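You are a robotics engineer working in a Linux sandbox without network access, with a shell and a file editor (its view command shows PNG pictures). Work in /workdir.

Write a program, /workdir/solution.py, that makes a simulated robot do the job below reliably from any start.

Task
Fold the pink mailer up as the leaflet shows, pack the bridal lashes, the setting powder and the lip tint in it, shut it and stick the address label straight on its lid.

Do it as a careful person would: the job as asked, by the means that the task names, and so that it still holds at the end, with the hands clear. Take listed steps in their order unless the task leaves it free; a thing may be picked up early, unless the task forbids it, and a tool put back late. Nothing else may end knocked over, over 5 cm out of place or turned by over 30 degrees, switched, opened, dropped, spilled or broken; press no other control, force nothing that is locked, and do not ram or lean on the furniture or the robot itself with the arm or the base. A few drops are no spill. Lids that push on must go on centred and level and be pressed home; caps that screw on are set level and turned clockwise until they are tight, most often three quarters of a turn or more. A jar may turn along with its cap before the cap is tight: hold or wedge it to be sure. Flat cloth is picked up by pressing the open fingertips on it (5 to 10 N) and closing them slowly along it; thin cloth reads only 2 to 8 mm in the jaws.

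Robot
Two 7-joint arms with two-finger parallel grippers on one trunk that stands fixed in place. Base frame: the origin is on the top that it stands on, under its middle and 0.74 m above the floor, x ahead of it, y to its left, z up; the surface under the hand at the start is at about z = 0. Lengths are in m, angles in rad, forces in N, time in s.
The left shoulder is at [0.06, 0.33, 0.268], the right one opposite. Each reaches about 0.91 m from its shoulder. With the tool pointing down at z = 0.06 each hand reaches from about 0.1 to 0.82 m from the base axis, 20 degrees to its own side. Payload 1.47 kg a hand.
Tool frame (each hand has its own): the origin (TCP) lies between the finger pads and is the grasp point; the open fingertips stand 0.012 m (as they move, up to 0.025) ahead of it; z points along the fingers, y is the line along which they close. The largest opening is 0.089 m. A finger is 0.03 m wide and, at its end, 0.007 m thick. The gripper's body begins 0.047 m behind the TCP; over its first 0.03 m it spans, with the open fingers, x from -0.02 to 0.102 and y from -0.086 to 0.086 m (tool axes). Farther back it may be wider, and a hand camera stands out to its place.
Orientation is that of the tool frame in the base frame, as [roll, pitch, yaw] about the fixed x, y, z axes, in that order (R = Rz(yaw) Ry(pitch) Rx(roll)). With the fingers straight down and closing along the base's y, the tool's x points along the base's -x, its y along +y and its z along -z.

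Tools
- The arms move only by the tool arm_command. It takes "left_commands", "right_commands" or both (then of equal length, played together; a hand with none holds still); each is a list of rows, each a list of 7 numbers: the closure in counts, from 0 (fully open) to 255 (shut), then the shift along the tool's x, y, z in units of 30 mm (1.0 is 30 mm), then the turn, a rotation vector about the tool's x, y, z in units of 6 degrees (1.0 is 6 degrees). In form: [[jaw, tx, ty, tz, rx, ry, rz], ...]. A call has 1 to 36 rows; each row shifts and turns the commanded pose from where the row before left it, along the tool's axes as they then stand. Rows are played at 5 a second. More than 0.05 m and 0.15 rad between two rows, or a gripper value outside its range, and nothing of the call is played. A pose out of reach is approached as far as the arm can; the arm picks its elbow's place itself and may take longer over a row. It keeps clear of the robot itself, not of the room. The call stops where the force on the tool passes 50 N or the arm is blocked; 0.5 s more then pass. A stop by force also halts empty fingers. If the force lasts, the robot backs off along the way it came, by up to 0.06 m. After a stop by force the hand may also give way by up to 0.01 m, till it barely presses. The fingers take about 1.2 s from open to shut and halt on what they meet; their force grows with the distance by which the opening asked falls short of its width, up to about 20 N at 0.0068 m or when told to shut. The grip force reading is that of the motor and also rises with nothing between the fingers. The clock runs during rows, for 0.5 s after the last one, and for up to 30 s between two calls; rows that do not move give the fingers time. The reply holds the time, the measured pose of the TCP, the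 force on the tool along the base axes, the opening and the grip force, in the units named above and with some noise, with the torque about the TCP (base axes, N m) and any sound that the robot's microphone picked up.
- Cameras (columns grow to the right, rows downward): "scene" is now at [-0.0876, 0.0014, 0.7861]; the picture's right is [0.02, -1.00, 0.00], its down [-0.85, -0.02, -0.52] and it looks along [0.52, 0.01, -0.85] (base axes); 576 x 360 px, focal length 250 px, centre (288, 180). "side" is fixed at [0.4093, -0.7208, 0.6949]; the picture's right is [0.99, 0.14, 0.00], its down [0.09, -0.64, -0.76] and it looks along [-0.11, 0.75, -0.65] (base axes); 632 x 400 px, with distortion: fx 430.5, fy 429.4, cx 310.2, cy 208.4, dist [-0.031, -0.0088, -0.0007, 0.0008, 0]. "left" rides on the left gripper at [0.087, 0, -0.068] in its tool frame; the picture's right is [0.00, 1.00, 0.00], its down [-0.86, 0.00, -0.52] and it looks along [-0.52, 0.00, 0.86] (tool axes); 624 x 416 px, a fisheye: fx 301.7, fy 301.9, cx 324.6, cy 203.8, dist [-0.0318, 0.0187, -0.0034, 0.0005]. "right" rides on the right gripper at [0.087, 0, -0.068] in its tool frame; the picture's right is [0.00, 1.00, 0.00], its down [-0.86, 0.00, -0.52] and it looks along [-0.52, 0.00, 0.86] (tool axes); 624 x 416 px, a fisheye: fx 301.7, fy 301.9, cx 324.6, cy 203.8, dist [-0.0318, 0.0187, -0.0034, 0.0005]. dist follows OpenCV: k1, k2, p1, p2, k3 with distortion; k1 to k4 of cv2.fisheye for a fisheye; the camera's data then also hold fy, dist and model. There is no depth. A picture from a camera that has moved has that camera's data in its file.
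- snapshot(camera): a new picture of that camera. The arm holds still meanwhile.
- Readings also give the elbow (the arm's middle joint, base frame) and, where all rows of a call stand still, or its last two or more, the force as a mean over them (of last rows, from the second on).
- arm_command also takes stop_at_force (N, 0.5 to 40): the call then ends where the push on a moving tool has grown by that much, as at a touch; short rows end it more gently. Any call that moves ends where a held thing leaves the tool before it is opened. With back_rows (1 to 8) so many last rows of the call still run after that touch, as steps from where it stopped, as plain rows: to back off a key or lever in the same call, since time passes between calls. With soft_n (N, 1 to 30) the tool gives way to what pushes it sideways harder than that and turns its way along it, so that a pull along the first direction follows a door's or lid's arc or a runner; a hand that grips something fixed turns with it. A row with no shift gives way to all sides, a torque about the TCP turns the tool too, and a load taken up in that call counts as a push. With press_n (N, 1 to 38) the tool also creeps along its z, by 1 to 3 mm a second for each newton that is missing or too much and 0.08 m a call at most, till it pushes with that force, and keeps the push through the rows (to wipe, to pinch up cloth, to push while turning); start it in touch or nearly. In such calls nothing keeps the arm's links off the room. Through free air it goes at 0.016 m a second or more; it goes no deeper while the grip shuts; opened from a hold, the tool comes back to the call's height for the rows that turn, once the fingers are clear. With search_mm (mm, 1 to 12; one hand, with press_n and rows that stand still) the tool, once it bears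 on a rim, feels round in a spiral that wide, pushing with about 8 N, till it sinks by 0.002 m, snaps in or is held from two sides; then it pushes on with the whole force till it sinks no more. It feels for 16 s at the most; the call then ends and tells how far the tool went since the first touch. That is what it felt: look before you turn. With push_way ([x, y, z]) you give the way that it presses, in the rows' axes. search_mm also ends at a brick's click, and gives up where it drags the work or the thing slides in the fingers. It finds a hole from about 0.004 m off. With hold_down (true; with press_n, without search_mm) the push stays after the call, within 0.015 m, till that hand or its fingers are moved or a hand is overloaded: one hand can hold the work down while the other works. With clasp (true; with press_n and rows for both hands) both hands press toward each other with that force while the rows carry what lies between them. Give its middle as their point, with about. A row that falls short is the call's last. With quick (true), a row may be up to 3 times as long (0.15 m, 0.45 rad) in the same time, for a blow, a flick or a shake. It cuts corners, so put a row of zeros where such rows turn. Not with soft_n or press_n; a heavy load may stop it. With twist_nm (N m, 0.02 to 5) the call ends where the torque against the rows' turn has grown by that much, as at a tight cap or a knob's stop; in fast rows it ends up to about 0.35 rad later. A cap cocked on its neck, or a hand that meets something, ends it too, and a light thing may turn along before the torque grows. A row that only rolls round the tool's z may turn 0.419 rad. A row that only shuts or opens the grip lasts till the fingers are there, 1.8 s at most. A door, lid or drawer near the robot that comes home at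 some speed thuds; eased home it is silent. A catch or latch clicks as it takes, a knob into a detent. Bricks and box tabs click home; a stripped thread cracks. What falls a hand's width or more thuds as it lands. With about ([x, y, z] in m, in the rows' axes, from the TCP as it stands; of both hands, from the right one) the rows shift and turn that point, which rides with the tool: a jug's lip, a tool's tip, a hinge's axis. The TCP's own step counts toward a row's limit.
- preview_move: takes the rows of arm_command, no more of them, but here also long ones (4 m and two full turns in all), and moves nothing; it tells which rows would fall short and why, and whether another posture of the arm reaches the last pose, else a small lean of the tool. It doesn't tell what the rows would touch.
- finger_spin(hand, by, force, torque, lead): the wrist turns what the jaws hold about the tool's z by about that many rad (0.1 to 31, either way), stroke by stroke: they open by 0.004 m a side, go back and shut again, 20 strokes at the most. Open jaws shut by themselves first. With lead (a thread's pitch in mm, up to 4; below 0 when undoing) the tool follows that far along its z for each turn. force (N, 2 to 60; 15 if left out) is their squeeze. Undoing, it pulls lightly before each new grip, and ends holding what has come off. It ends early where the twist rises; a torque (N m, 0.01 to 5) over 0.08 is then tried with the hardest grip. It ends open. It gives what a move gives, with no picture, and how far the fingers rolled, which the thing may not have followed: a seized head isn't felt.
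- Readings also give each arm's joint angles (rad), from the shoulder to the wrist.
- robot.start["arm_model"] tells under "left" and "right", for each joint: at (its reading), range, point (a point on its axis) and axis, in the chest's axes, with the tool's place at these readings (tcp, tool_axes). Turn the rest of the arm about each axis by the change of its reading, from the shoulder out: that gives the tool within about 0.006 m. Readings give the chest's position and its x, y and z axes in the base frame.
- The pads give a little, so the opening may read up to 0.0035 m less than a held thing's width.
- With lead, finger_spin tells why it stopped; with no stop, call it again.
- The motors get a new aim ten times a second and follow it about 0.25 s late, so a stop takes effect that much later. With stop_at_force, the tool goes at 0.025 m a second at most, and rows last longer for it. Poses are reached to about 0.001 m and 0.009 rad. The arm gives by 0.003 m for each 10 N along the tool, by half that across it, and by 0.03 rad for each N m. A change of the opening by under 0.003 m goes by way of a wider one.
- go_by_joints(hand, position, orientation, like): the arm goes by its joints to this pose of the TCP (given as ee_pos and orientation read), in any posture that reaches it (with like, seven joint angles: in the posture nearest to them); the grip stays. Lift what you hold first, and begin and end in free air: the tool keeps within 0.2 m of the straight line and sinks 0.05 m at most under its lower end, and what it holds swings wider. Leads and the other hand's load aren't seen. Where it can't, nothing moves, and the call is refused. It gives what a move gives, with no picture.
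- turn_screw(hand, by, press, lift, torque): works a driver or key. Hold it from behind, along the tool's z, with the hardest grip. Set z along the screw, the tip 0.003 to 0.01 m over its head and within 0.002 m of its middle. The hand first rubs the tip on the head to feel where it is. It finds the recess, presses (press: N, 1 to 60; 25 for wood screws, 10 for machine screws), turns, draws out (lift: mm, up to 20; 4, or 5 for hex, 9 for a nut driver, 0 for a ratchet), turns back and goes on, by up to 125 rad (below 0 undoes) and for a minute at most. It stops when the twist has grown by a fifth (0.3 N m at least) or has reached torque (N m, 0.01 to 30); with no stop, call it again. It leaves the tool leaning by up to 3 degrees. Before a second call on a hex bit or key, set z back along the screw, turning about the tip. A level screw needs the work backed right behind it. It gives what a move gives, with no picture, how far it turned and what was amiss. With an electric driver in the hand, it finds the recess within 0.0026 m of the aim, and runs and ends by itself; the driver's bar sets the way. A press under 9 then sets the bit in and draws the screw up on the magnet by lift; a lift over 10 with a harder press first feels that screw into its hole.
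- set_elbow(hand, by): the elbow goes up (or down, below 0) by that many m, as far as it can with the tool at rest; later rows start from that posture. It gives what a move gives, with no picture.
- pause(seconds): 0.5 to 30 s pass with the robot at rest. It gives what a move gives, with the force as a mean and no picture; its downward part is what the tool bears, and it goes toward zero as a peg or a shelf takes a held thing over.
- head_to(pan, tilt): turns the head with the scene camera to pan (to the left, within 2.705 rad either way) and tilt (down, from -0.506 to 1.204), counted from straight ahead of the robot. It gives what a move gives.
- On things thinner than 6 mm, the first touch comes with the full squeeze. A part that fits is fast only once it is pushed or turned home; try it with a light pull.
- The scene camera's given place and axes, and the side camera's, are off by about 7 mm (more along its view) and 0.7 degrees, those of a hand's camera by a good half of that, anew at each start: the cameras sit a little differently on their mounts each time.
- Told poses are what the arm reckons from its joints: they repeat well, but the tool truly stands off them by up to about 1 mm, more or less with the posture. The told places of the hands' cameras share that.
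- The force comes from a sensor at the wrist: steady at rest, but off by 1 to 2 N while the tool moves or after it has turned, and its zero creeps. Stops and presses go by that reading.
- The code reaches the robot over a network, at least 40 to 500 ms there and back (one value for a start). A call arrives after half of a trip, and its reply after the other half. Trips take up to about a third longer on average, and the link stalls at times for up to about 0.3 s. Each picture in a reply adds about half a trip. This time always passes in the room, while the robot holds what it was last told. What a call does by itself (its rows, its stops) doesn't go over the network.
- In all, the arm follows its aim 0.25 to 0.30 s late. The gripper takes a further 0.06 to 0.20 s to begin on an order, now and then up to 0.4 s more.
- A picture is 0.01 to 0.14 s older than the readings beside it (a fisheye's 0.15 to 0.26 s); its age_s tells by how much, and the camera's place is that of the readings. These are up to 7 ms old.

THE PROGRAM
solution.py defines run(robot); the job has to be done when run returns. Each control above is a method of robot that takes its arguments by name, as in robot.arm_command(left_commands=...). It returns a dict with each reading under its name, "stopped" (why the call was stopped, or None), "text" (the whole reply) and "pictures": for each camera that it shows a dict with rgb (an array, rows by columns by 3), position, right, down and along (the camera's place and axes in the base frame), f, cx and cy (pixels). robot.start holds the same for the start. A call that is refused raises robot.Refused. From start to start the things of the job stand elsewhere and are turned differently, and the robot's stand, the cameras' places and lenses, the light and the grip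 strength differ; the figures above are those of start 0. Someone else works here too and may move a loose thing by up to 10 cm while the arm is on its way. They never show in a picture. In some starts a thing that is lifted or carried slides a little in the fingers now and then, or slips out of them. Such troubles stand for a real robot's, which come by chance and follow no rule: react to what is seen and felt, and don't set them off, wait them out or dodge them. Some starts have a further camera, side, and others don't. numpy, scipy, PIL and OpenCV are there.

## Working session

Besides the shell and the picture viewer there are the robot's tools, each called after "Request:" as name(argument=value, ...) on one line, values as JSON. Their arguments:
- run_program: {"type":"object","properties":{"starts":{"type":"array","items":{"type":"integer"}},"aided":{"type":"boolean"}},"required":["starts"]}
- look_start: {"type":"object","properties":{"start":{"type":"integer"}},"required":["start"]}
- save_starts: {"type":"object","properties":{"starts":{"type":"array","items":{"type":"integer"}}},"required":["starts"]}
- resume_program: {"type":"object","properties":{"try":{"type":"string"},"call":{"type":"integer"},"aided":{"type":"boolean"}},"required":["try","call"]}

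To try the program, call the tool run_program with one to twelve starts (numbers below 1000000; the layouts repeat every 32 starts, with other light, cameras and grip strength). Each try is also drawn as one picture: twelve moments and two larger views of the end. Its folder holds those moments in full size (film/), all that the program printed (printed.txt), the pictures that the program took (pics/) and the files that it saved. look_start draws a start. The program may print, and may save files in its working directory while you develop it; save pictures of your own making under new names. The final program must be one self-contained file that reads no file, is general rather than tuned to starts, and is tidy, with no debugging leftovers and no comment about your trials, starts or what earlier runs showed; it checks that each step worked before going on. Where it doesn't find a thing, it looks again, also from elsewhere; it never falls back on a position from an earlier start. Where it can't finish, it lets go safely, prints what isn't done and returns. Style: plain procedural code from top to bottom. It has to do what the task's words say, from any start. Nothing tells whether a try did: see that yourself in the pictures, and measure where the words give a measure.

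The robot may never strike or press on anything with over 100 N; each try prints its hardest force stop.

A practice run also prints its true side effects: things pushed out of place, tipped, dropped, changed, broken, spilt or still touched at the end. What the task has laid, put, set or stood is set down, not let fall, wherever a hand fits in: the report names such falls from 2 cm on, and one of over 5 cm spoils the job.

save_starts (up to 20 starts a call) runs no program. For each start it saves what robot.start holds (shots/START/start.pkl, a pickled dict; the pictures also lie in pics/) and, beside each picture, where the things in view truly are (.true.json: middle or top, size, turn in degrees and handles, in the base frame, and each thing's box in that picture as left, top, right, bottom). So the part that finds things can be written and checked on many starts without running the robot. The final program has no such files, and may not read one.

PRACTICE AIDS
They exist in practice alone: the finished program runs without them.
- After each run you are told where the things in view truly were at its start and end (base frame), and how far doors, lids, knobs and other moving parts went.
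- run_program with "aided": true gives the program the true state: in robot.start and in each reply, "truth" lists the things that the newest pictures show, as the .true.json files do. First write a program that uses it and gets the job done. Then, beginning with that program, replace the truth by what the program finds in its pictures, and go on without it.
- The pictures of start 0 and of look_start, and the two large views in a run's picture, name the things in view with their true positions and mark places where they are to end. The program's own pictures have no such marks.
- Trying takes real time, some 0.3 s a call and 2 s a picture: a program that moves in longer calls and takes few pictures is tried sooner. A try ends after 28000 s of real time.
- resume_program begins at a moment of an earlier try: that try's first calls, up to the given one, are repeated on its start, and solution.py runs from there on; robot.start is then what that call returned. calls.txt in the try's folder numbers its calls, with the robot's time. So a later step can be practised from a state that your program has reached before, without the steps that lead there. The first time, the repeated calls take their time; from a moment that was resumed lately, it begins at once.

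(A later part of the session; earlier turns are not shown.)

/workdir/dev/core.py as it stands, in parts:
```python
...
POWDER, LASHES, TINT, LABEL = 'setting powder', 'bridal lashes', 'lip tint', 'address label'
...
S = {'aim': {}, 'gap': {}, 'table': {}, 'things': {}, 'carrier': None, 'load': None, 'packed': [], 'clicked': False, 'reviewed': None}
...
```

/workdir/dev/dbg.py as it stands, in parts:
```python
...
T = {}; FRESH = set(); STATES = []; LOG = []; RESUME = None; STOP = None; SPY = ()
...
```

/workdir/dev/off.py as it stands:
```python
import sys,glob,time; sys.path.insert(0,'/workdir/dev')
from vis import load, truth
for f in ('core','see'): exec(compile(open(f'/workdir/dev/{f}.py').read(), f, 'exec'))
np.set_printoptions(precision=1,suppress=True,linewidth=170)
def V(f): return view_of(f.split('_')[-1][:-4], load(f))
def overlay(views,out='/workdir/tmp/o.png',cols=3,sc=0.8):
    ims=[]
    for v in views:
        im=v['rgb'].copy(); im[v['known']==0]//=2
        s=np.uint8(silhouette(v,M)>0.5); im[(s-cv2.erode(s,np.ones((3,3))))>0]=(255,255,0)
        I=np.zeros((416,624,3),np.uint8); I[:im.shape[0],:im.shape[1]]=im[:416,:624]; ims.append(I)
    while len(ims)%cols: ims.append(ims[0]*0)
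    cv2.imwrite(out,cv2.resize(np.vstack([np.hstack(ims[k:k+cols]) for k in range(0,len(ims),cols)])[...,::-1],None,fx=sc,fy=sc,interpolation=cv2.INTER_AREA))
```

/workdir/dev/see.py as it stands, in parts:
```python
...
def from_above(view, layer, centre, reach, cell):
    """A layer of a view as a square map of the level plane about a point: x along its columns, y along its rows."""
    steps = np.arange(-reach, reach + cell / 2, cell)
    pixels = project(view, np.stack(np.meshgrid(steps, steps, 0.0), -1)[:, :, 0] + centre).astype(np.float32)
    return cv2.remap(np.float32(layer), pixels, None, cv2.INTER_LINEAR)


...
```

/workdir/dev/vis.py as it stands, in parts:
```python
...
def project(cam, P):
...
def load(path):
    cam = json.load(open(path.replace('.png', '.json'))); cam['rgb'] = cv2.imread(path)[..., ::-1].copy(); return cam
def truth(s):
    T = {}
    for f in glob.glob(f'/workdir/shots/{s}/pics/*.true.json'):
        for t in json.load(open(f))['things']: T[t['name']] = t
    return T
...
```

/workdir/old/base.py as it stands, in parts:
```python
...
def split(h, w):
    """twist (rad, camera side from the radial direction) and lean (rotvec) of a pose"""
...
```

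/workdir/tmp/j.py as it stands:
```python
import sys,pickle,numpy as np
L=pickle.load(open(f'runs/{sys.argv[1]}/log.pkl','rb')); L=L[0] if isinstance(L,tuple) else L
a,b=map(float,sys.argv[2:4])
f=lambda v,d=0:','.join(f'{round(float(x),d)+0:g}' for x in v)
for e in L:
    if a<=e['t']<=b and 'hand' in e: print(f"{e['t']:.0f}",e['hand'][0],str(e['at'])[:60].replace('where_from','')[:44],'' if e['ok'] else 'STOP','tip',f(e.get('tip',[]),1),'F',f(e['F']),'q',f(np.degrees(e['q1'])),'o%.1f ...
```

Request:
run_program(starts=[1,3,4,5], aided=true)

```text
start 1: the program ran to its end; ended at 156 s after 108 calls; force stops 0; side effects: none; picture: runs/084_start1/film.png
truly, at the start (base frame, m): pink mailer middle [0.281, -0.053, 0.002], turned 103.0 degrees; bridal lashes middle [0.375, -0.383, 0.013], turned 89.0 degrees; pink mailer inside top [0.277, -0.053, 0.003], turned 103.0 degrees; setting powder middle [0.219, -0.381, 0.013], turned 89.0 degrees; lip tint middle [0.297, -0.382, 0.014], turned 89.0 degrees; address label middle [0.398, 0.292, 0.076], turned 61.0 degrees; folded pyjama top middle [0.075, -0.622, 0.031], turned 90.0 degrees; folded pyjama top middle [0.078, -0.616, 0.01], turned 89.0 degrees; pink mailer front wall middle [0.365, -0.034, 0.002], turned to 0.0 degrees (shut 90.0, open 0.0); pink mailer right front ear middle [0.339, 0.076, 0.002], turned to -0.0 degrees (shut 90.0, open 0.0); pink mailer left front ear middle [0.388, -0.144, 0.002], turned to -0.0 degrees (shut 90.0, open 0.0); pink mailer right outer wall middle [0.253, 0.072, 0.002], turned to -0.0 degrees (shut 90.0, open 0.0); pink mailer left outer wall middle [0.309, -0.178, 0.002], turned to -0.0 degrees (shut 90.0, open 0.0); pink mailer right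 wall top middle [0.245, 0.109, 0.002], turned to -0.0 degrees (shut 90.0, open 0.0); pink mailer left wall top middle [0.317, -0.214, 0.002], turned to -0.0 degrees (shut 90.0, open 0.0); pink mailer right inner wall middle [0.237, 0.145, 0.002], turned to -0.0 degrees (shut 90.0, open 0.0)
truly, at the end (base frame, m): pink mailer middle [0.746, -0.073, -0.658], turned 73.0 degrees; bridal lashes middle [0.375, -0.383, 0.013], turned 89.0 degrees; setting powder middle [0.219, -0.381, 0.013], turned 89.0 degrees; lip tint middle [0.297, -0.382, 0.014], turned 89.0 degrees; address label middle [0.398, 0.292, 0.076], turned 61.0 degrees; label feeder middle [0.345, 0.322, 0.038], turned 61.0 degrees; order tray middle [0.295, -0.382, 0.006], turned 89.0 degrees
truly, parts that move: pink mailer front wall turns from 90 (shut) to 0 (open) degrees: 0 at the start, 0 to 136.5 on the way, 72.4 at the end; pink mailer right front ear turns from 90 (shut) to 0 (open) degrees: -0 at the start, -3.7 to -0 on the way, -0.9 at the end; pink mailer left front ear turns from 90 (shut) to 0 (open) degrees: -0 at the start, -3.7 to -0 on the way, -1.1 at the end; pink mailer right outer wall turns from 90 (shut) to 0 (open) degrees: -0 at the start, -0 to 2.5 on the way, 0 at the end; pink mailer left outer wall turns from 90 (shut) to 0 (open) degrees: -0 at the start, -0 to 1 on the way, 0.5 at the end; pink mailer right wall top turns from 90 (shut) to 0 (open) degrees: -0 at the start, -0 to -0 on the way, -0 at the end; pink mailer left wall top turns from 90 (shut) to 0 (open) degrees: -0 at the start, -0 to -0 on the way, -0 at the end; pink mailer right inner wall turns from 90 (shut) to 0 (open) degrees: -0 at the start, -0 to -0 on the way, -0 at the end
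Trying to raise the back wall: a hand was stopped on its way.
Trying to raise the back wall: an arm could not get to its place.
Trying to raise the back wall: an arm could not get to its place.
Not done: raise the back wall, lock one side, lock the other side, pack the setting powder, pack the bridal lashes, pack the lip tint, fold one wing, fold the other wing, bend the tuck flap, shut the lid, stick the label on.

start 3: the program ran to its end; ended at 182 s after 125 calls; force stops 1, the hardest at 55 N; side effects: gift flap is still touched; picture: runs/084_start3/film.png
truly, at the start (base frame, m): pink mailer middle [0.274, 0.045, 0.002], turned 69.0 degrees; bridal lashes middle [0.374, -0.289, 0.013], turned 90.0 degrees; pink mailer inside top [0.27, 0.047, 0.003], turned 69.0 degrees; setting powder middle [0.218, -0.288, 0.013], turned 90.0 degrees; lip tint middle [0.296, -0.288, 0.014], turned 90.0 degrees; address label middle [0.303, 0.414, 0.076], turned 90.0 degrees; pink mailer right front ear middle [0.393, 0.12, 0.002], turned to -0.0 degrees (shut 90.0, open 0.0); pink mailer front wall middle [0.354, 0.015, 0.002], turned to 0.0 degrees (shut 90.0, open 0.0); pink mailer right outer wall middle [0.32, 0.165, 0.002], turned to -0.0 degrees (shut 90.0, open 0.0); pink mailer right wall top middle [0.333, 0.2, 0.002], turned to -0.0 degrees (shut 90.0, open 0.0); pink mailer right inner wall middle [0.347, 0.235, 0.002], turned to -0.0 degrees (shut 90.0, open 0.0); pink mailer left front ear middle [0.312, -0.09, 0.002], turned to -0.0 degrees (shut 90.0, open 0.0); pink mailer right back ear middle [0.235, 0.181, 0.002], turned to 0.0 degrees (shut 90.0, open 0.0); pink mailer back wall middle [0.193, 0.076, 0.002], turned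 to -0.0 degrees (shut 90.0, open 0.0); order tray middle [0.294, -0.288, 0.006], turned 90.0 degrees; pink mailer left outer wall middle [0.228, -0.074, 0.002], turned to -0.0 degrees (shut 90.0, open 0.0)
truly, at the end (base frame, m): pink mailer middle [0.46, 0.134, 0.005], turned 114.0 degrees; bridal lashes middle [0.374, -0.289, 0.013], turned 90.0 degrees; pink mailer inside top [0.457, 0.132, 0.007], turned 114.0 degrees; setting powder middle [0.218, -0.288, 0.013], turned 90.0 degrees; lip tint middle [0.296, -0.288, 0.014], turned 90.0 degrees; address label middle [0.303, 0.414, 0.076], turned 90.0 degrees; pink mailer tuck flap middle [0.332, 0.064, 0.188], turned to 0.5 degrees (shut 90.0, open 0.0); pink mailer left lid wing middle [0.409, -0.014, 0.109], turned to 1.3 degrees (shut 90.0, open 0.0); pink mailer lid middle [0.364, 0.083, 0.116], turned to 1.9 degrees (shut 90.0, open 0.0); pink mailer left back ear middle [0.446, 0.002, 0.034], turned to 0.2 degrees (shut 90.0, open 0.0); pink mailer back wall middle [0.399, 0.104, 0.042], turned to 52.9 degrees (shut 90.0, open 0.0); pink mailer right lid wing middle [0.321, 0.181, 0.122], turned to 0.4 degrees (shut 90.0, open 0.0); pink mailer right inner wall middle [0.377, 0.318, 0.017], turned to 0.0 degrees (shut 90.0, open 0.0); pink mailer left outer wall middle [0.512, 0.017, -0.002], turned to -0.0 degrees (shut 90.0, open 0.0); pink mailer right back ear middle [0.354, 0.207, 0.048], turned to 0.3 degrees (shut 90.0, open 0.0); pink mailer right wall top middle [0.392, 0.285, 0.015], turned to 0.1 degrees (shut 90.0, open 0.0)
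truly, parts that move: pink mailer right front ear turns from 90 (shut) to 0 (open) degrees: -0 at the start, -5.6 to -0 on the way, -0.9 at the end; pink mailer front wall turns from 90 (shut) to 0 (open) degrees: 0 at the start, 0 to 137.7 on the way, 72.6 at the end; pink mailer right outer wall turns from 90 (shut) to 0 (open) degrees: -0 at the start, -0 to 1.7 on the way, 0.1 at the end; pink mailer right wall top turns from 90 (shut) to 0 (open) degrees: -0 at the start, -0 to 0.1 on the way, 0.1 at the end; pink mailer right inner wall turns from 90 (shut) to 0 (open) degrees: -0 at the start, -0 to -0 on the way, 0 at the end; pink mailer left front ear turns from 90 (shut) to 0 (open) degrees: -0 at the start, -5.6 to -0 on the way, -1 at the end; pink mailer right back ear turns from 90 (shut) to 0 (open) degrees: 0 at the start, 0 to 0.3 on the way, 0.3 at the end; pink mailer back wall turns from 90 (shut) to 0 (open) degrees: -0 at the start, -0 to 94 on the way, 52.9 at the end
Trying to raise the front wall: a hand was stopped on its way.
Trying to raise the back wall: a hand was stopped on its way.
Trying to raise the back wall: an arm could not get to its place.
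Trying to raise the back wall: an arm could not get to its place.
Not done: raise the back wall, lock one side, lock the other side, pack the setting powder, pack the bridal lashes, pack the lip tint, fold one wing, fold the other wing, bend the tuck flap, shut the lid, stick the label on.

start 4: the program ran to its end; ended at 192 s after 127 calls; force stops 0; side effects: none; picture: runs/084_start4/film.png
truly, at the start (base frame, m): pink mailer middle [0.241, -0.079, 0.002], turned 63.0 degrees; bridal lashes middle [0.282, -0.326, 0.013], turned -170.0 degrees; pink mailer inside top [0.238, -0.077, 0.003], turned 63.0 degrees; setting powder middle [0.308, -0.479, 0.013], turned -170.0 degrees; lip tint middle [0.295, -0.403, 0.014], turned -170.0 degrees; address label middle [0.331, 0.326, 0.076], turned 70.0 degrees; folded pyjama top middle [0.025, -0.572, 0.031], turned 90.0 degrees; pink mailer right front ear middle [0.368, -0.017, 0.002], turned to -0.0 degrees (shut 90.0, open 0.0); folded pyjama top middle [0.028, -0.566, 0.01], turned 89.0 degrees; pink mailer right wall top middle [0.316, 0.069, 0.002], turned to -0.0 degrees (shut 90.0, open 0.0); pink mailer right outer wall middle [0.299, 0.035, 0.002], turned to -0.0 degrees (shut 90.0, open 0.0); pink mailer front wall middle [0.318, -0.118, 0.002], turned to 0.0 degrees (shut 90.0, open 0.0); pink mailer right inner wall middle [0.333, 0.102, 0.002], turned to -0.0 degrees (shut 90.0, open 0.0); pink mailer right back ear middle [0.217, 0.06, 0.002], turned to 0.0 degrees (shut 90.0, open 0.0); pink mailer left front ear middle [0.266, -0.218, 0.002], turned to -0.0 degrees (shut 90.0, open 0.0); pink mailer back wall middle [0.164, -0.04, 0.002], turned to -0.0 degrees (shut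 90.0, open 0.0)
truly, at the end (base frame, m): pink mailer middle [0.241, -0.079, 0.002], turned 63.0 degrees; bridal lashes middle [0.282, -0.326, 0.013], turned -170.0 degrees; pink mailer inside top [0.238, -0.077, 0.003], turned 63.0 degrees; setting powder middle [0.308, -0.479, 0.013], turned -170.0 degrees; lip tint middle [0.295, -0.403, 0.014], turned -170.0 degrees; address label middle [0.331, 0.326, 0.076], turned 70.0 degrees; order tray middle [0.296, -0.404, 0.006], turned -170.0 degrees; pink mailer right inner wall middle [0.333, 0.102, 0.002], turned to -0.0 degrees (shut 90.0, open 0.0); pink mailer left front ear middle [0.266, -0.218, 0.002], turned to -0.0 degrees (shut 90.0, open 0.0); pink mailer right wall top middle [0.316, 0.069, 0.002], turned to -0.0 degrees (shut 90.0, open 0.0); label feeder middle [0.274, 0.347, 0.038], turned 70.0 degrees; pink mailer right back ear middle [0.217, 0.06, 0.002], turned to 0.0 degrees (shut 90.0, open 0.0); pink mailer left inner wall middle [0.149, -0.26, 0.002], turned to -0.0 degrees (shut 90.0, open 0.0); pink mailer right outer wall middle [0.299, 0.035, 0.002], turned to -0.0 degrees (shut 90.0, open 0.0); pink mailer left wall top middle [0.166, -0.227, 0.002], turned to -0.0 degrees (shut 90.0, open 0.0); pink mailer right lid wing middle [0.138, 0.093, 0.002], turned to 0.0 degrees (shut 90.0, open 0.0)
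truly, parts that move: pink mailer right front ear turns from 90 (shut) to 0 (open) degrees: -0 at the start, -0 to -0 on the way, -0 at the end; pink mailer right wall top turns from 90 (shut) to 0 (open) degrees: -0 at the start, -0 to -0 on the way, -0 at the end; pink mailer right outer wall turns from 90 (shut) to 0 (open) degrees: -0 at the start, -0 to -0 on the way, -0 at the end; pink mailer front wall turns from 90 (shut) to 0 (open) degrees: 0 at the start, 0 to 0 on the way, 0 at the end; pink mailer right inner wall turns from 90 (shut) to 0 (open) degrees: -0 at the start, -0 to -0 on the way, -0 at the end; pink mailer right back ear turns from 90 (shut) to 0 (open) degrees: 0 at the start, 0 to 0 on the way, 0 at the end; pink mailer left front ear turns from 90 (shut) to 0 (open) degrees: -0 at the start, -0 to -0 on the way, -0 at the end; pink mailer back wall turns from 90 (shut) to 0 (open) degrees: -0 at the start, -0 to -0 on the way, -0 at the end
Trying to find the things: the address label was not found.
Trying to find the things: the address label was not found.
Trying to find the things: the address label was not found.
Nothing is done.

start 5: the program ran to its end; ended at 278 s after 149 calls; force stops 2, the hardest at 50 N; side effects: none; picture: runs/084_start5/film.png
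truly, at the start (base frame, m): pink mailer middle [0.275, -0.071, 0.002], turned 62.0 degrees; bridal lashes middle [0.371, -0.386, 0.013], turned 91.0 degrees; pink mailer inside top [0.272, -0.069, 0.003], turned 62.0 degrees; setting powder middle [0.215, -0.388, 0.013], turned 91.0 degrees; lip tint middle [0.293, -0.387, 0.014], turned 91.0 degrees; address label middle [0.407, 0.29, 0.076], turned 94.0 degrees; folded pyjama top middle [0.075, -0.622, 0.031], turned 90.0 degrees; folded pyjama top middle [0.078, -0.616, 0.01], turned 89.0 degrees; pink mailer right front ear middle [0.402, -0.01, 0.002], turned to -0.0 degrees (shut 90.0, open 0.0); pink mailer right wall top middle [0.352, 0.076, 0.002], turned to -0.0 degrees (shut 90.0, open 0.0); pink mailer right outer wall middle [0.334, 0.043, 0.002], turned to -0.0 degrees (shut 90.0, open 0.0); pink mailer right inner wall middle [0.369, 0.109, 0.002], turned to -0.0 degrees (shut 90.0, open 0.0); pink mailer front wall middle [0.351, -0.111, 0.002], turned to 0.0 degrees (shut 90.0, open 0.0); pink mailer right back ear middle [0.252, 0.068, 0.002], turned to 0.0 degrees (shut 90.0, open 0.0); pink mailer back wall middle [0.199, -0.031, 0.002], turned to -0.0 degrees (shut 90.0, open 0.0); pink mailer left front ear middle [0.298, -0.21, 0.002], turned to -0.0 degrees (shut 90.0, open 0.0)
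truly, at the end (base frame, m): pink mailer middle [0.467, -0.027, 0.027], turned 85.0 degrees; bridal lashes middle [0.371, -0.386, 0.013], turned 91.0 degrees; pink mailer inside top [0.463, -0.027, 0.026], turned 85.0 degrees; setting powder middle [0.215, -0.388, 0.013], turned 91.0 degrees; lip tint middle [0.293, -0.387, 0.014], turned 91.0 degrees; address label middle [0.407, 0.29, 0.076], turned 94.0 degrees; label feeder middle [0.346, 0.285, 0.038], turned 94.0 degrees; pink mailer left front ear middle [0.495, -0.143, 0.084], turned to -0.8 degrees (shut 90.0, open 0.0); pink mailer left inner wall middle [0.448, -0.229, 0.026], turned to -0.6 degrees (shut 90.0, open 0.0); pink mailer right inner wall middle [0.486, 0.175, 0.028], turned to 0.8 degrees (shut 90.0, open 0.0); pink mailer left wall top middle [0.452, -0.192, 0.027], turned to -0.6 degrees (shut 90.0, open 0.0); pink mailer right front ear middle [0.517, 0.081, 0.084], turned to -0.9 degrees (shut 90.0, open 0.0); pink mailer right wall top middle [0.483, 0.138, 0.027], turned to 0.9 degrees (shut 90.0, open 0.0); pink mailer left outer wall middle [0.455, -0.155, 0.027], turned to 0.1 degrees (shut 90.0, open 0.0); pink mailer right outer wall middle [0.48, 0.1, 0.027], turned to 0.1 degrees (shut 90.0, open 0.0); pink mailer right back ear middle [0.4, 0.092, 0.003], turned to 1.0 degrees (shut 90.0, open 0.0)
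truly, parts that move: pink mailer right front ear turns from 90 (shut) to 0 (open) degrees: -0 at the start, -7.4 to -0 on the way, -0.9 at the end; pink mailer right wall top turns from 90 (shut) to 0 (open) degrees: -0 at the start, -0 to 5.1 on the way, 0.9 at the end; pink mailer right outer wall turns from 90 (shut) to 0 (open) degrees: -0 at the start, -0 to 9.5 on the way, 0.1 at the end; pink mailer right inner wall turns from 90 (shut) to 0 (open) degrees: -0 at the start, -0 to 1.5 on the way, 0.8 at the end; pink mailer front wall turns from 90 (shut) to 0 (open) degrees: 0 at the start, 0 to 137.5 on the way, 74.4 at the end; pink mailer right back ear turns from 90 (shut) to 0 (open) degrees: 0 at the start, 0 to 5.8 on the way, 1 at the end; pink mailer back wall turns from 90 (shut) to 0 (open) degrees: -0 at the start, -0 to 87.7 on the way, 29.7 at the end; pink mailer left front ear turns from 90 (shut) to 0 (open) degrees: -0 at the start, -5.3 to -0 on the way, -0.8 at the end
Trying to raise the back wall: a hand was stopped on its way.
Trying to raise the back wall: a hand was stopped on its way.
Trying to raise the back wall: a hand was stopped on its way.
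Not done: raise the back wall, lock one side, lock the other side, pack the setting powder, pack the bridal lashes, pack the lip tint, fold one wing, fold the other wing, bend the tuck flap, shut the lid, stick the label on.
```

```bash
cd /workdir && for s in 1 3 5; do echo "=== $s"; grep  "!\|FAIL\|at fail\|room" runs/084_start$s/log.txt | cut -c1-250 | head -9; done; python3 tmp/j.py 084_start1 125 150 | grep " r " | cut -c1-130;  python3 tmp/j.py 084_start3 30 62 | cut -c1-130 | sed 's/<module>:74//; s/_run_[a-z:0-9]*//g' | head -14; head -5 runs/084_start4/log.txt
```

```text
=== 1
  room lever_back:814 281,-53,102 -21 -> 361,-53,82 13,18
  room push_back:856 362,-54,82 -40 -> 442,-4,87 11,18
   ! t138 right hand out of reach, approached as far as the arm can: row 18 (row 18: the arm would meet the robot's body; short by 0.008 m and 0.017 rad) push_back:864 <module>:74
  FAIL a hand was stopped on its way push_back:864 <module>:74
  at fail t138 L(69,-12,6)F(0,-3,28)o0.0 R(-66,48,111)F(0,1,0)o0.0 fw=72/90 bw=97/27 l=5/0 d=0.8,0.3,0.9
   ! t143 right hand out of reach, approached as far as the arm can: row 2 (row 2: the arm would meet the robot's body; short by 0.021 m and 0.0 rad) withdraw:1216 <module>:74
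   ! t147 heard: thud, thud travel:245 park:527
   ! t149 right hand out of reach, approached as far as the arm can: row 2 (row 2: the arm would meet the robot's body; short by 0.006 m and 0.122 rad) travel:245 park:527
  FAIL an arm could not get to its place travel:247 park:527
=== 3
   ! t43 stopped in row 3 (left hand): the force on the tool passed its limit at 55 N (the readings are from after the stop) hold:271 raise_flap:734
  FAIL a hand was stopped on its way hold:271 raise_flap:734
  at fail t43 L(55,20,2)F(4,20,52)o0.0 R(-46,-142,-1)F(0,0,0)o44.3  d=-0.8,-0.9,-0.0
  room lever_back:814 275,45,69 -48 -> 345,105,89 13,18
  room push_back:856 345,102,89 -22 -> 395,102,94 14,10
   ! t165 right hand out of reach, approached as far as the arm can: row 17 (row 17: the arm would meet the robot's body; short by 0.001 m and 0.07 rad) push_back:864 <module>:74
  FAIL a hand was stopped on its way push_back:864 <module>:74
  at fail t165 L(70,-12,6)F(3,3,29)o0.0 R(-98,50,122)F(0,1,0)o0.0 fw=73/90 bw=94/28 l=6/0 d=-0.2,-0.2,0.2
   ! t169 right hand out of reach, approached as far as the arm can: row 2 (row 2: the arm would meet the robot's body; short by 0.017 m and 0.0 rad) withdraw:1216 <module>:74
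=== 5
  room lever_back:814 274,-71,62 -55 -> 364,-61,77 15,20
  room push_back:856 363,-62,77 -44 -> 433,-22,82 5,16
   ! t164 right hand out of reach, approached as far as the arm can: row 8 (row 8: joint 3, 7 at its end (1 is at the shoulder); short by 0.002 m and 0.07 rad) push_back:864 <module>:74
  FAIL a hand was stopped on its way push_back:864 <module>:74
  at fail t164 L(69,-12,6)F(1,-1,27)o0.0 R(-101,57,132)F(0,2,-1)o0.0 fw=72/90 bw=88/29 l=6/0 d=0.4,-0.4,0.2
  room push_back:856 511,-13,99 -45 -> 441,-23,84 -1,17
   ! t218 stopped in row 1 (left hand): the force on the tool passed its limit at 50 N (the readings are from after the stop) let_go:687 release:694
  FAIL a hand was stopped on its way let_go:687 release:694
  at fail t218 L(67,-11,6)F(2,1,4)o0.0 R(-61,-59,23)F(1,0,0)o40.2 fw=74/90 bw=32/-0 d=2.4,-3.3,-1.8
131 r let_go:687 release:694 push_back:861 <module  tip -58,-75.4,80.8 F 0,0,0 q 5,32,23,97,1,67,120 o40.0
134 r travel:245 push_back:862 <module>:74 _run_co  tip -99.8,227.6,43.1 F 0,0,0 q 31,-30,42,174,38,24,129 o0.0
138 r push_back:864 <module>:74 _run_code:88 _run_ STOP tip -65.9,48.5,111.1 F -1,0,0 q -36,-66,80,148,76,53,175 o0.0
143 r withdraw:1216 <module>:74 _run_code:88 _run_ STOP tip -66.1,48.5,114 F 0,0,0 q -36,-67,79,148,76,54,175 o24.0
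149 r travel:245 park:527 withdraw:1218 <module>:7 STOP tip -66.3,48.5,114 F 0,1,0 q -36,-67,79,148,76,54,175 o88.3
32 l travel:245 raise_front:753    tip 54.7,22,6.6 F -2,2,2 q -14,-9,64,161,19,25,11 o0.0
35 r travel:245 raise_flap:730 raise_front:754 <m  tip -45.8,-141.6,4.1 F -1,-1,0 q 19,16,21,136,-11,30,73 o44.0
37 r raise_flap:731 raise_front:754  _ STOP tip -45.4,-142.3,-1 F 0,0,1 q 19,17,21,136,-12,29,74 o44.0
38 l hold:271 raise_flap:734 raise_front:754 <mod  tip 54.9,21.4,2.1 F -3,2,4 q -16,-7,66,161,17,23,13 o0.0
39 l hold:271 raise_flap:734 raise_front:754 <mod  tip 54.6,20.1,1.9 F -9,7,22 q -17,-6,67,161,15,23,15 o0.0
41 l hold:271 raise_flap:734 raise_front:754 <mod  tip 54.4,19.6,1.7 F -13,14,42 q -17,-6,67,160,14,23,15 o0.0
42 l hold:271 raise_flap:734 raise_front:754 <mod  tip 54.5,19.6,1.9 F -3,1,19 q -16,-7,66,161,16,22,14 o0.0
43 l hold:271 raise_flap:734 raise_front:754 <mod STOP tip 54.6,19.5,2.2 F -17,11,52 q -17,-6,67,161,16,23,14 o0.0
45 l withdraw:1216     tip 54,19.5,51.8 F -2,2,1 q -4,-22,55,158,29,38,4 o23.9
46 r withdraw:1216     tip -46.1,-141.5,49.2 F 0,0,0 q 17,9,23,136,-6,37,69 o44.0
51 l travel:245 park:527 withdraw:1218 <module>:7  tip 233.1,89.3,235 F -2,1,1 q -33,-64,27,152,24,89,69 o88.7
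54 r travel:245 park:527 withdraw:1218 <module>:7  tip -232.9,-89.3,234.7 F 0,0,0 q 8,-49,17,149,12,79,107 o88.3
60 l travel:245 raise_front:753    tip 54.2,22.4,6.2 F -2,2,1 q -15,-8,66,160,19,25,12 o0.0
# find the things t0.0
  find addres None
  find bridal ('283,-326,9', '0.5,0.4,-0.5,0')
  find lip ti ('296,-403,10', '0.6,-0.3,-0.2,0')
  find settin ('309,-477,10', '1,1.7,-0.1,0')
```

```bash
cd /workdir && python3 tmp/p.py 3 0.7 084_start4:0-28:left,scene
```

```text
5 (582, 1311, 3)
```

View /workdir/tmp/o.png

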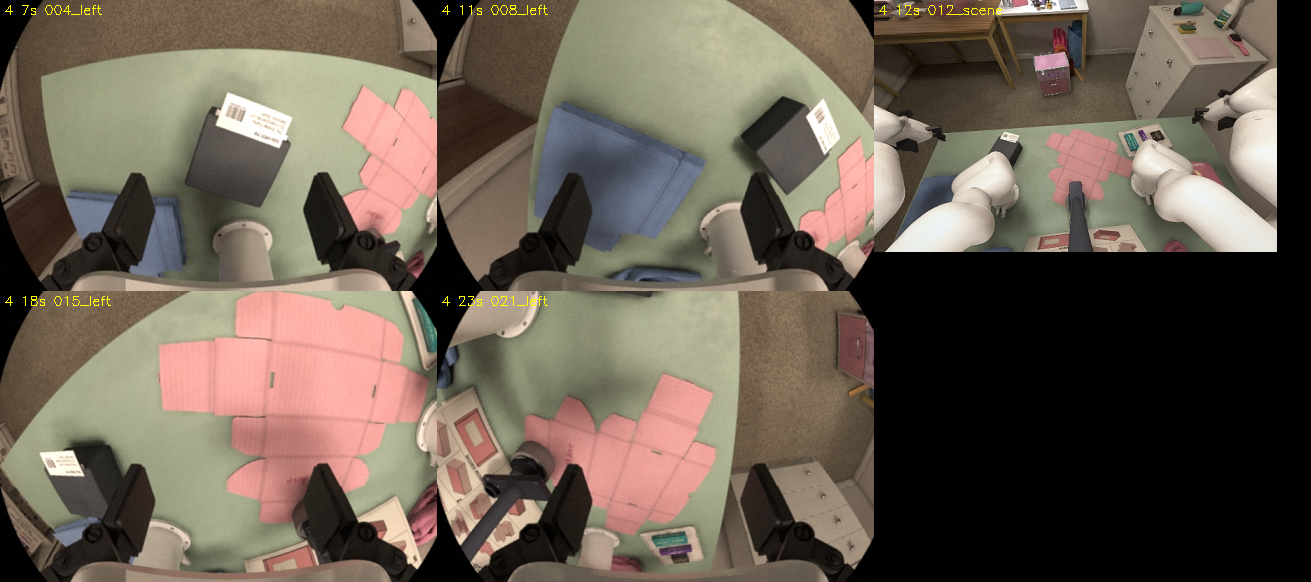

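Request:
save_starts(starts=[960,961,962,963,964,965,966,967,968,969,970,971,972,973,974,975,976,977,978,979])

```text
shots/960: start.pkl, pics/000_scene.true.json, pics/000_right.true.json, pics/000_left.true.json, pics/000_side.true.json
shots/961: start.pkl, pics/000_scene.true.json, pics/000_right.true.json, pics/000_left.true.json, pics/000_side.true.json
shots/962: start.pkl, pics/000_scene.true.json, pics/000_right.true.json, pics/000_left.true.json, pics/000_side.true.json
shots/963: start.pkl, pics/000_scene.true.json, pics/000_right.true.json, pics/000_left.true.json, pics/000_side.true.json
shots/964: start.pkl, pics/000_scene.true.json, pics/000_right.true.json, pics/000_left.true.json, pics/000_side.true.json
shots/965: start.pkl, pics/000_scene.true.json, pics/000_right.true.json, pics/000_left.true.json, pics/000_side.true.json
shots/966: start.pkl, pics/000_scene.true.json, pics/000_right.true.json, pics/000_left.true.json, pics/000_side.true.json
shots/967: start.pkl, pics/000_scene.true.json, pics/000_right.true.json, pics/000_left.true.json, pics/000_side.true.json
shots/968: start.pkl, pics/000_scene.true.json, pics/000_right.true.json, pics/000_left.true.json, pics/000_side.true.json
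shots/969: start.pkl, pics/000_scene.true.json, pics/000_right.true.json, pics/000_left.true.json, pics/000_side.true.json
shots/970: start.pkl, pics/000_scene.true.json, pics/000_right.true.json, pics/000_left.true.json, pics/000_side.true.json
shots/971: start.pkl, pics/000_scene.true.json, pics/000_right.true.json, pics/000_left.true.json, pics/000_side.true.json
shots/972: start.pkl, pics/000_scene.true.json, pics/000_right.true.json, pics/000_left.true.json, pics/000_side.true.json
shots/973: start.pkl, pics/000_scene.true.json, pics/000_right.true.json, pics/000_left.true.json, pics/000_side.true.json
shots/974: start.pkl, pics/000_scene.true.json, pics/000_right.true.json, pics/000_left.true.json, pics/000_side.true.json
shots/975: start.pkl, pics/000_scene.true.json, pics/000_right.true.json, pics/000_left.true.json, pics/000_side.true.json
shots/976: start.pkl, pics/000_scene.true.json, pics/000_right.true.json, pics/000_left.true.json, pics/000_side.true.json
shots/977: start.pkl, pics/000_scene.true.json, pics/000_right.true.json, pics/000_left.true.json, pics/000_side.true.json
shots/978: start.pkl, pics/000_scene.true.json, pics/000_right.true.json, pics/000_left.true.json, pics/000_side.true.json
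shots/979: start.pkl, pics/000_scene.true.json, pics/000_right.true.json, pics/000_left.true.json, pics/000_side.true.json
```

Request:
save_starts(starts=[980,981,982,983,984,985,986,987,988,989,990,991,992,993,994,995,996,997,998,999])

```text
shots/980: start.pkl, pics/000_scene.true.json, pics/000_right.true.json, pics/000_left.true.json, pics/000_side.true.json
shots/981: start.pkl, pics/000_scene.true.json, pics/000_right.true.json, pics/000_left.true.json, pics/000_side.true.json
shots/982: start.pkl, pics/000_scene.true.json, pics/000_right.true.json, pics/000_left.true.json, pics/000_side.true.json
shots/983: start.pkl, pics/000_scene.true.json, pics/000_right.true.json, pics/000_left.true.json, pics/000_side.true.json
shots/984: start.pkl, pics/000_scene.true.json, pics/000_right.true.json, pics/000_left.true.json, pics/000_side.true.json
shots/985: start.pkl, pics/000_scene.true.json, pics/000_right.true.json, pics/000_left.true.json, pics/000_side.true.json
shots/986: start.pkl, pics/000_scene.true.json, pics/000_right.true.json, pics/000_left.true.json, pics/000_side.true.json
shots/987: start.pkl, pics/000_scene.true.json, pics/000_right.true.json, pics/000_left.true.json, pics/000_side.true.json
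shots/988: start.pkl, pics/000_scene.true.json, pics/000_right.true.json, pics/000_left.true.json, pics/000_side.true.json
shots/989: start.pkl, pics/000_scene.true.json, pics/000_right.true.json, pics/000_left.true.json, pics/000_side.true.json
shots/990: start.pkl, pics/000_scene.true.json, pics/000_right.true.json, pics/000_left.true.json, pics/000_side.true.json
shots/991: start.pkl, pics/000_scene.true.json, pics/000_right.true.json, pics/000_left.true.json, pics/000_side.true.json
shots/992: start.pkl, pics/000_scene.true.json, pics/000_right.true.json, pics/000_left.true.json, pics/000_side.true.json
shots/993: start.pkl, pics/000_scene.true.json, pics/000_right.true.json, pics/000_left.true.json, pics/000_side.true.json
shots/994: start.pkl, pics/000_scene.true.json, pics/000_right.true.json, pics/000_left.true.json, pics/000_side.true.json
shots/995: start.pkl, pics/000_scene.true.json, pics/000_right.true.json, pics/000_left.true.json, pics/000_side.true.json
shots/996: start.pkl, pics/000_scene.true.json, pics/000_right.true.json, pics/000_left.true.json, pics/000_side.true.json
shots/997: start.pkl, pics/000_scene.true.json, pics/000_right.true.json, pics/000_left.true.json, pics/000_side.true.json
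shots/998: start.pkl, pics/000_scene.true.json, pics/000_right.true.json, pics/000_left.true.json, pics/000_side.true.json
shots/999: start.pkl, pics/000_scene.true.json, pics/000_right.true.json, pics/000_left.true.json, pics/000_side.true.json
```

```bash
cd /workdir && sed -n 1,22p dev/vis.py; ls shots/960 shots/960/pics; python3 -c "
import json;d=json.load(open('shots/960/pics/000_scene.true.json'));print([t['name'] for t in (d if isinstance(d,list) else d['things'])])"
```

```text
import numpy as np, cv2, json, glob, pickle
def project(cam, P):
    d = np.asarray(P, float) - cam['position']
    x, y, z = d @ np.array(cam['right']), d @ np.array(cam['down']), d @ np.array(cam['along'])
    if cam.get('model') == 'fisheye':
        r = np.hypot(x, y) + 1e-12
        t = np.arctan2(r, z); k = cam['dist']
        s = t * (1 + k[0]*t**2 + k[1]*t**4 + k[2]*t**6 + k[3]*t**8) / r
        u, v = x*s, y*s
    else:
        z = np.maximum(z, 1e-3); u, v = x/z, y/z
        if 'dist' in cam:
            k1,k2,p1,p2,k3 = cam['dist']; r2 = np.minimum(u*u+v*v, 2); g = 1+k1*r2+k2*r2**2+k3*r2**3
            u, v = u*g+2*p1*u*v+p2*(r2+2*u*u), v*g+p1*(r2+2*v*v)+2*p2*u*v
    return np.stack([cam['f']*u+cam['cx'], cam.get('fy', cam['f'])*v+cam['cy']], -1)
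def load(path):
    cam = json.load(open(path.replace('.png', '.json'))); cam['rgb'] = cv2.imread(path)[..., ::-1].copy(); return cam
def truth(s):
    T = {}
    for f in glob.glob(f'/workdir/shots/{s}/pics/*.true.json'):
        for t in json.load(open(f))['things']: T[t['name']] = t
    return T
shots/960:
pics
start.pkl

shots/960/pics:
000_left.json
000_left.png
000_left.true.json
000_right.json
000_right.png
000_right.true.json
000_scene.json
000_scene.png
000_scene.true.json
000_side.json
000_side.png
000_side.true.json
['pink mailer', 'bridal lashes', 'pink mailer inside', 'setting powder', 'lip tint', 'address label', 'pink mailer right front ear', 'pink mailer front wall', 'pink mailer right outer wall', 'pink mailer right wall top', 'pink mailer right inner wall', 'pink mailer left front ear', 'order tray', 'pink mailer right back ear', 'pink mailer left inner wall', 'pink mailer back wall']
```

```bash
cd /workdir && cat > tmp/col.py <<'E'
exec(open('/workdir/dev/off.py').read())
import json,os,pickle
TR={}
for d in glob.glob('shots/*'):
    s=int(d.split('/')[1]); TR.setdefault(s%32,{}).update(truth(s))
pickle.dump(TR,open('tmp/TR.pkl','wb'))
rows=defaultdict(list)
for d in sorted(glob.glob('shots/*')):
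    s=int(d.split('/')[1]); S['table'].clear()
    for cam in ('left','right','scene'):
        v=V(f'{d}/pics/000_{cam}.png'); T={t['name']:t for t in json.load(open(f'{d}/pics/000_{cam}.true.json'))['things']}
        tl=np.percentile(v['light'][v['green']],70); kind='scene' if cam=='scene' else 'hand'
        rows[kind,'table'].append((*S['table'][cam],tl,tl))
        for n,top,r in ((LABEL,76,16),(POWDER,21,18),(LASHES,21,16),(TINT,23,5),('label feeder',75,22),('pink mailer',3,30)):
            if n in T:
                c=np.r_[1000*np.array(T[n]['centre'][:2]),top]; px=project(v,c[None])[0]
                if not(30<px[0]<590 and 20<px[1]<(240 if cam!='scene' else 340)): continue
                a=np.array([from_above(v,v[k],c,r,2).ravel() for k in ('red','blue','light')]).T
                if n==LABEL: a=a[a[:,2]>=np.percentile(a[:,2],60)]
                m=np.median(a,0); rows[kind,n].append((*m,m[2]-tl))
np.set_printoptions(precision=2,linewidth=200)
for k in sorted(rows):
    a=np.array(rows[k]); print(k[0],k[1][:8],len(a),*[np.percentile(a[:,j],[0,10,50,90,100]) for j in range(4)])
E
python3 tmp/col.py; python3 -c "
import pickle,numpy as np,sys
sys.path.insert(0,'dev')
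from vis import truth
for s in (0,960,992,6,966,998):
    t=truth(s); print(s,[(n[:6],t[n]['centre'][:2],t[n]['yaw']) for n in ('pink mailer','lip tint','address label') if n in t])"
```

```text
hand address  25 [0.05 0.07 0.12 0.13 0.15] [0.08 0.08 0.09 0.12 0.15] [5.35 5.38 5.49 5.57 5.57] [0.22 0.28 0.38 0.41 0.41]
hand bridal l 78 [-0.62 -0.48 -0.42 -0.35 -0.04] [0.05 0.06 0.07 0.09 0.1 ] [4.55 4.74 4.87 5.05 5.19] [-0.56 -0.33 -0.22 -0.06  0.26]
hand label fe 3 [0.08 0.08 0.08 0.08 0.08] [0.14 0.15 0.16 0.16 0.16] [4.38 4.38 4.41 4.51 4.54] [-0.73 -0.73 -0.73 -0.69 -0.68]
hand lip tint 79 [0.18 0.26 0.35 0.39 0.43] [0.18 0.36 0.48 0.53 0.62] [3.27 4.39 4.59 4.93 5.2 ] [-1.9  -0.65 -0.48 -0.16  0.18]
hand pink mai 34 [0.1  0.13 0.42 0.44 0.45] [0.03 0.06 0.15 0.16 0.16] [4.66 4.7  4.89 5.08 5.22] [-0.46 -0.37 -0.21 -0.07 -0.05]
hand setting  60 [0.03 0.16 0.21 0.22 0.24] [-0.07 -0.04 -0.    0.05  0.11] [3.66 4.   4.29 4.64 5.21] [-1.21 -1.09 -0.79 -0.43  0.17]
hand table 144 [-0.17 -0.13 -0.08 -0.03  0.02] [-0.25 -0.21 -0.16 -0.11 -0.07] [4.64 4.87 5.05 5.24 5.42] [4.64 4.87 5.05 5.24 5.42]
scene address  72 [0.04 0.09 0.12 0.14 0.14] [0.07 0.07 0.08 0.1  0.15] [5.04 5.32 5.41 5.52 5.57] [0.16 0.44 0.5  0.54 0.57]
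scene bridal l 72 [-0.53 -0.5  -0.41  0.12  0.16] [0.05 0.06 0.07 0.1  0.12] [4.32 4.65 4.76 5.21 5.57] [-0.39 -0.26 -0.16  0.36  0.52]
scene label fe 10 [0.08 0.08 0.09 0.14 0.14] [0.09 0.09 0.14 0.16 0.16] [4.24 4.25 4.41 5.35 5.42] [-0.76 -0.69 -0.55  0.44  0.54]
scene lip tint 72 [0.13 0.14 0.34 0.4  0.48] [0.07 0.09 0.45 0.56 0.64] [3.79 4.2  4.5  5.12 5.37] [-1.12 -0.73 -0.41  0.17  0.38]
scene pink mai 72 [0.41 0.42 0.44 0.45 0.46] [0.14 0.14 0.15 0.16 0.16] [4.46 4.63 4.82 4.99 5.12] [-0.35 -0.28 -0.11  0.02  0.1 ]
scene setting  72 [0.12 0.15 0.22 0.23 0.24] [-0.09 -0.06  0.    0.09  0.11] [3.7  3.96 4.26 4.97 5.35] [-1.11 -0.95 -0.72  0.03  0.46]
scene table 72 [-0.17 -0.13 -0.08 -0.04  0.01] [-0.25 -0.2  -0.16 -0.11 -0.08] [4.57 4.81 4.93 5.02 5.12] [4.57 4.81 4.93 5.02 5.12]
0 [('pink m', [0.304, 0.05], 94.0), ('lip ti', [0.299, -0.287], 89.0), ('addres', [0.313, 0.386], 79.0)]
960 [('pink m', [0.304, 0.05], 94.0), ('lip ti', [0.299, -0.287], 89.0), ('addres', [0.313, 0.386], 79.0)]
992 [('pink m', [0.304, 0.05], 94.0), ('lip ti', [0.299, -0.287], 89.0), ('addres', [0.313, 0.386], 79.0)]
6 [('pink m', [0.113, 0.135], -86.0), ('lip ti', [0.274, 0.432], -85.0), ('addres', [0.073, -0.189], -85.0)]
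966 [('pink m', [0.113, 0.135], -86.0), ('lip ti', [0.274, 0.432], -85.0), ('addres', [0.073, -0.189], -85.0)]
998 [('pink m', [0.113, 0.135], -86.0), ('lip ti', [0.274, 0.432], -85.0), ('addres', [0.073, -0.189], -85.0)]
```

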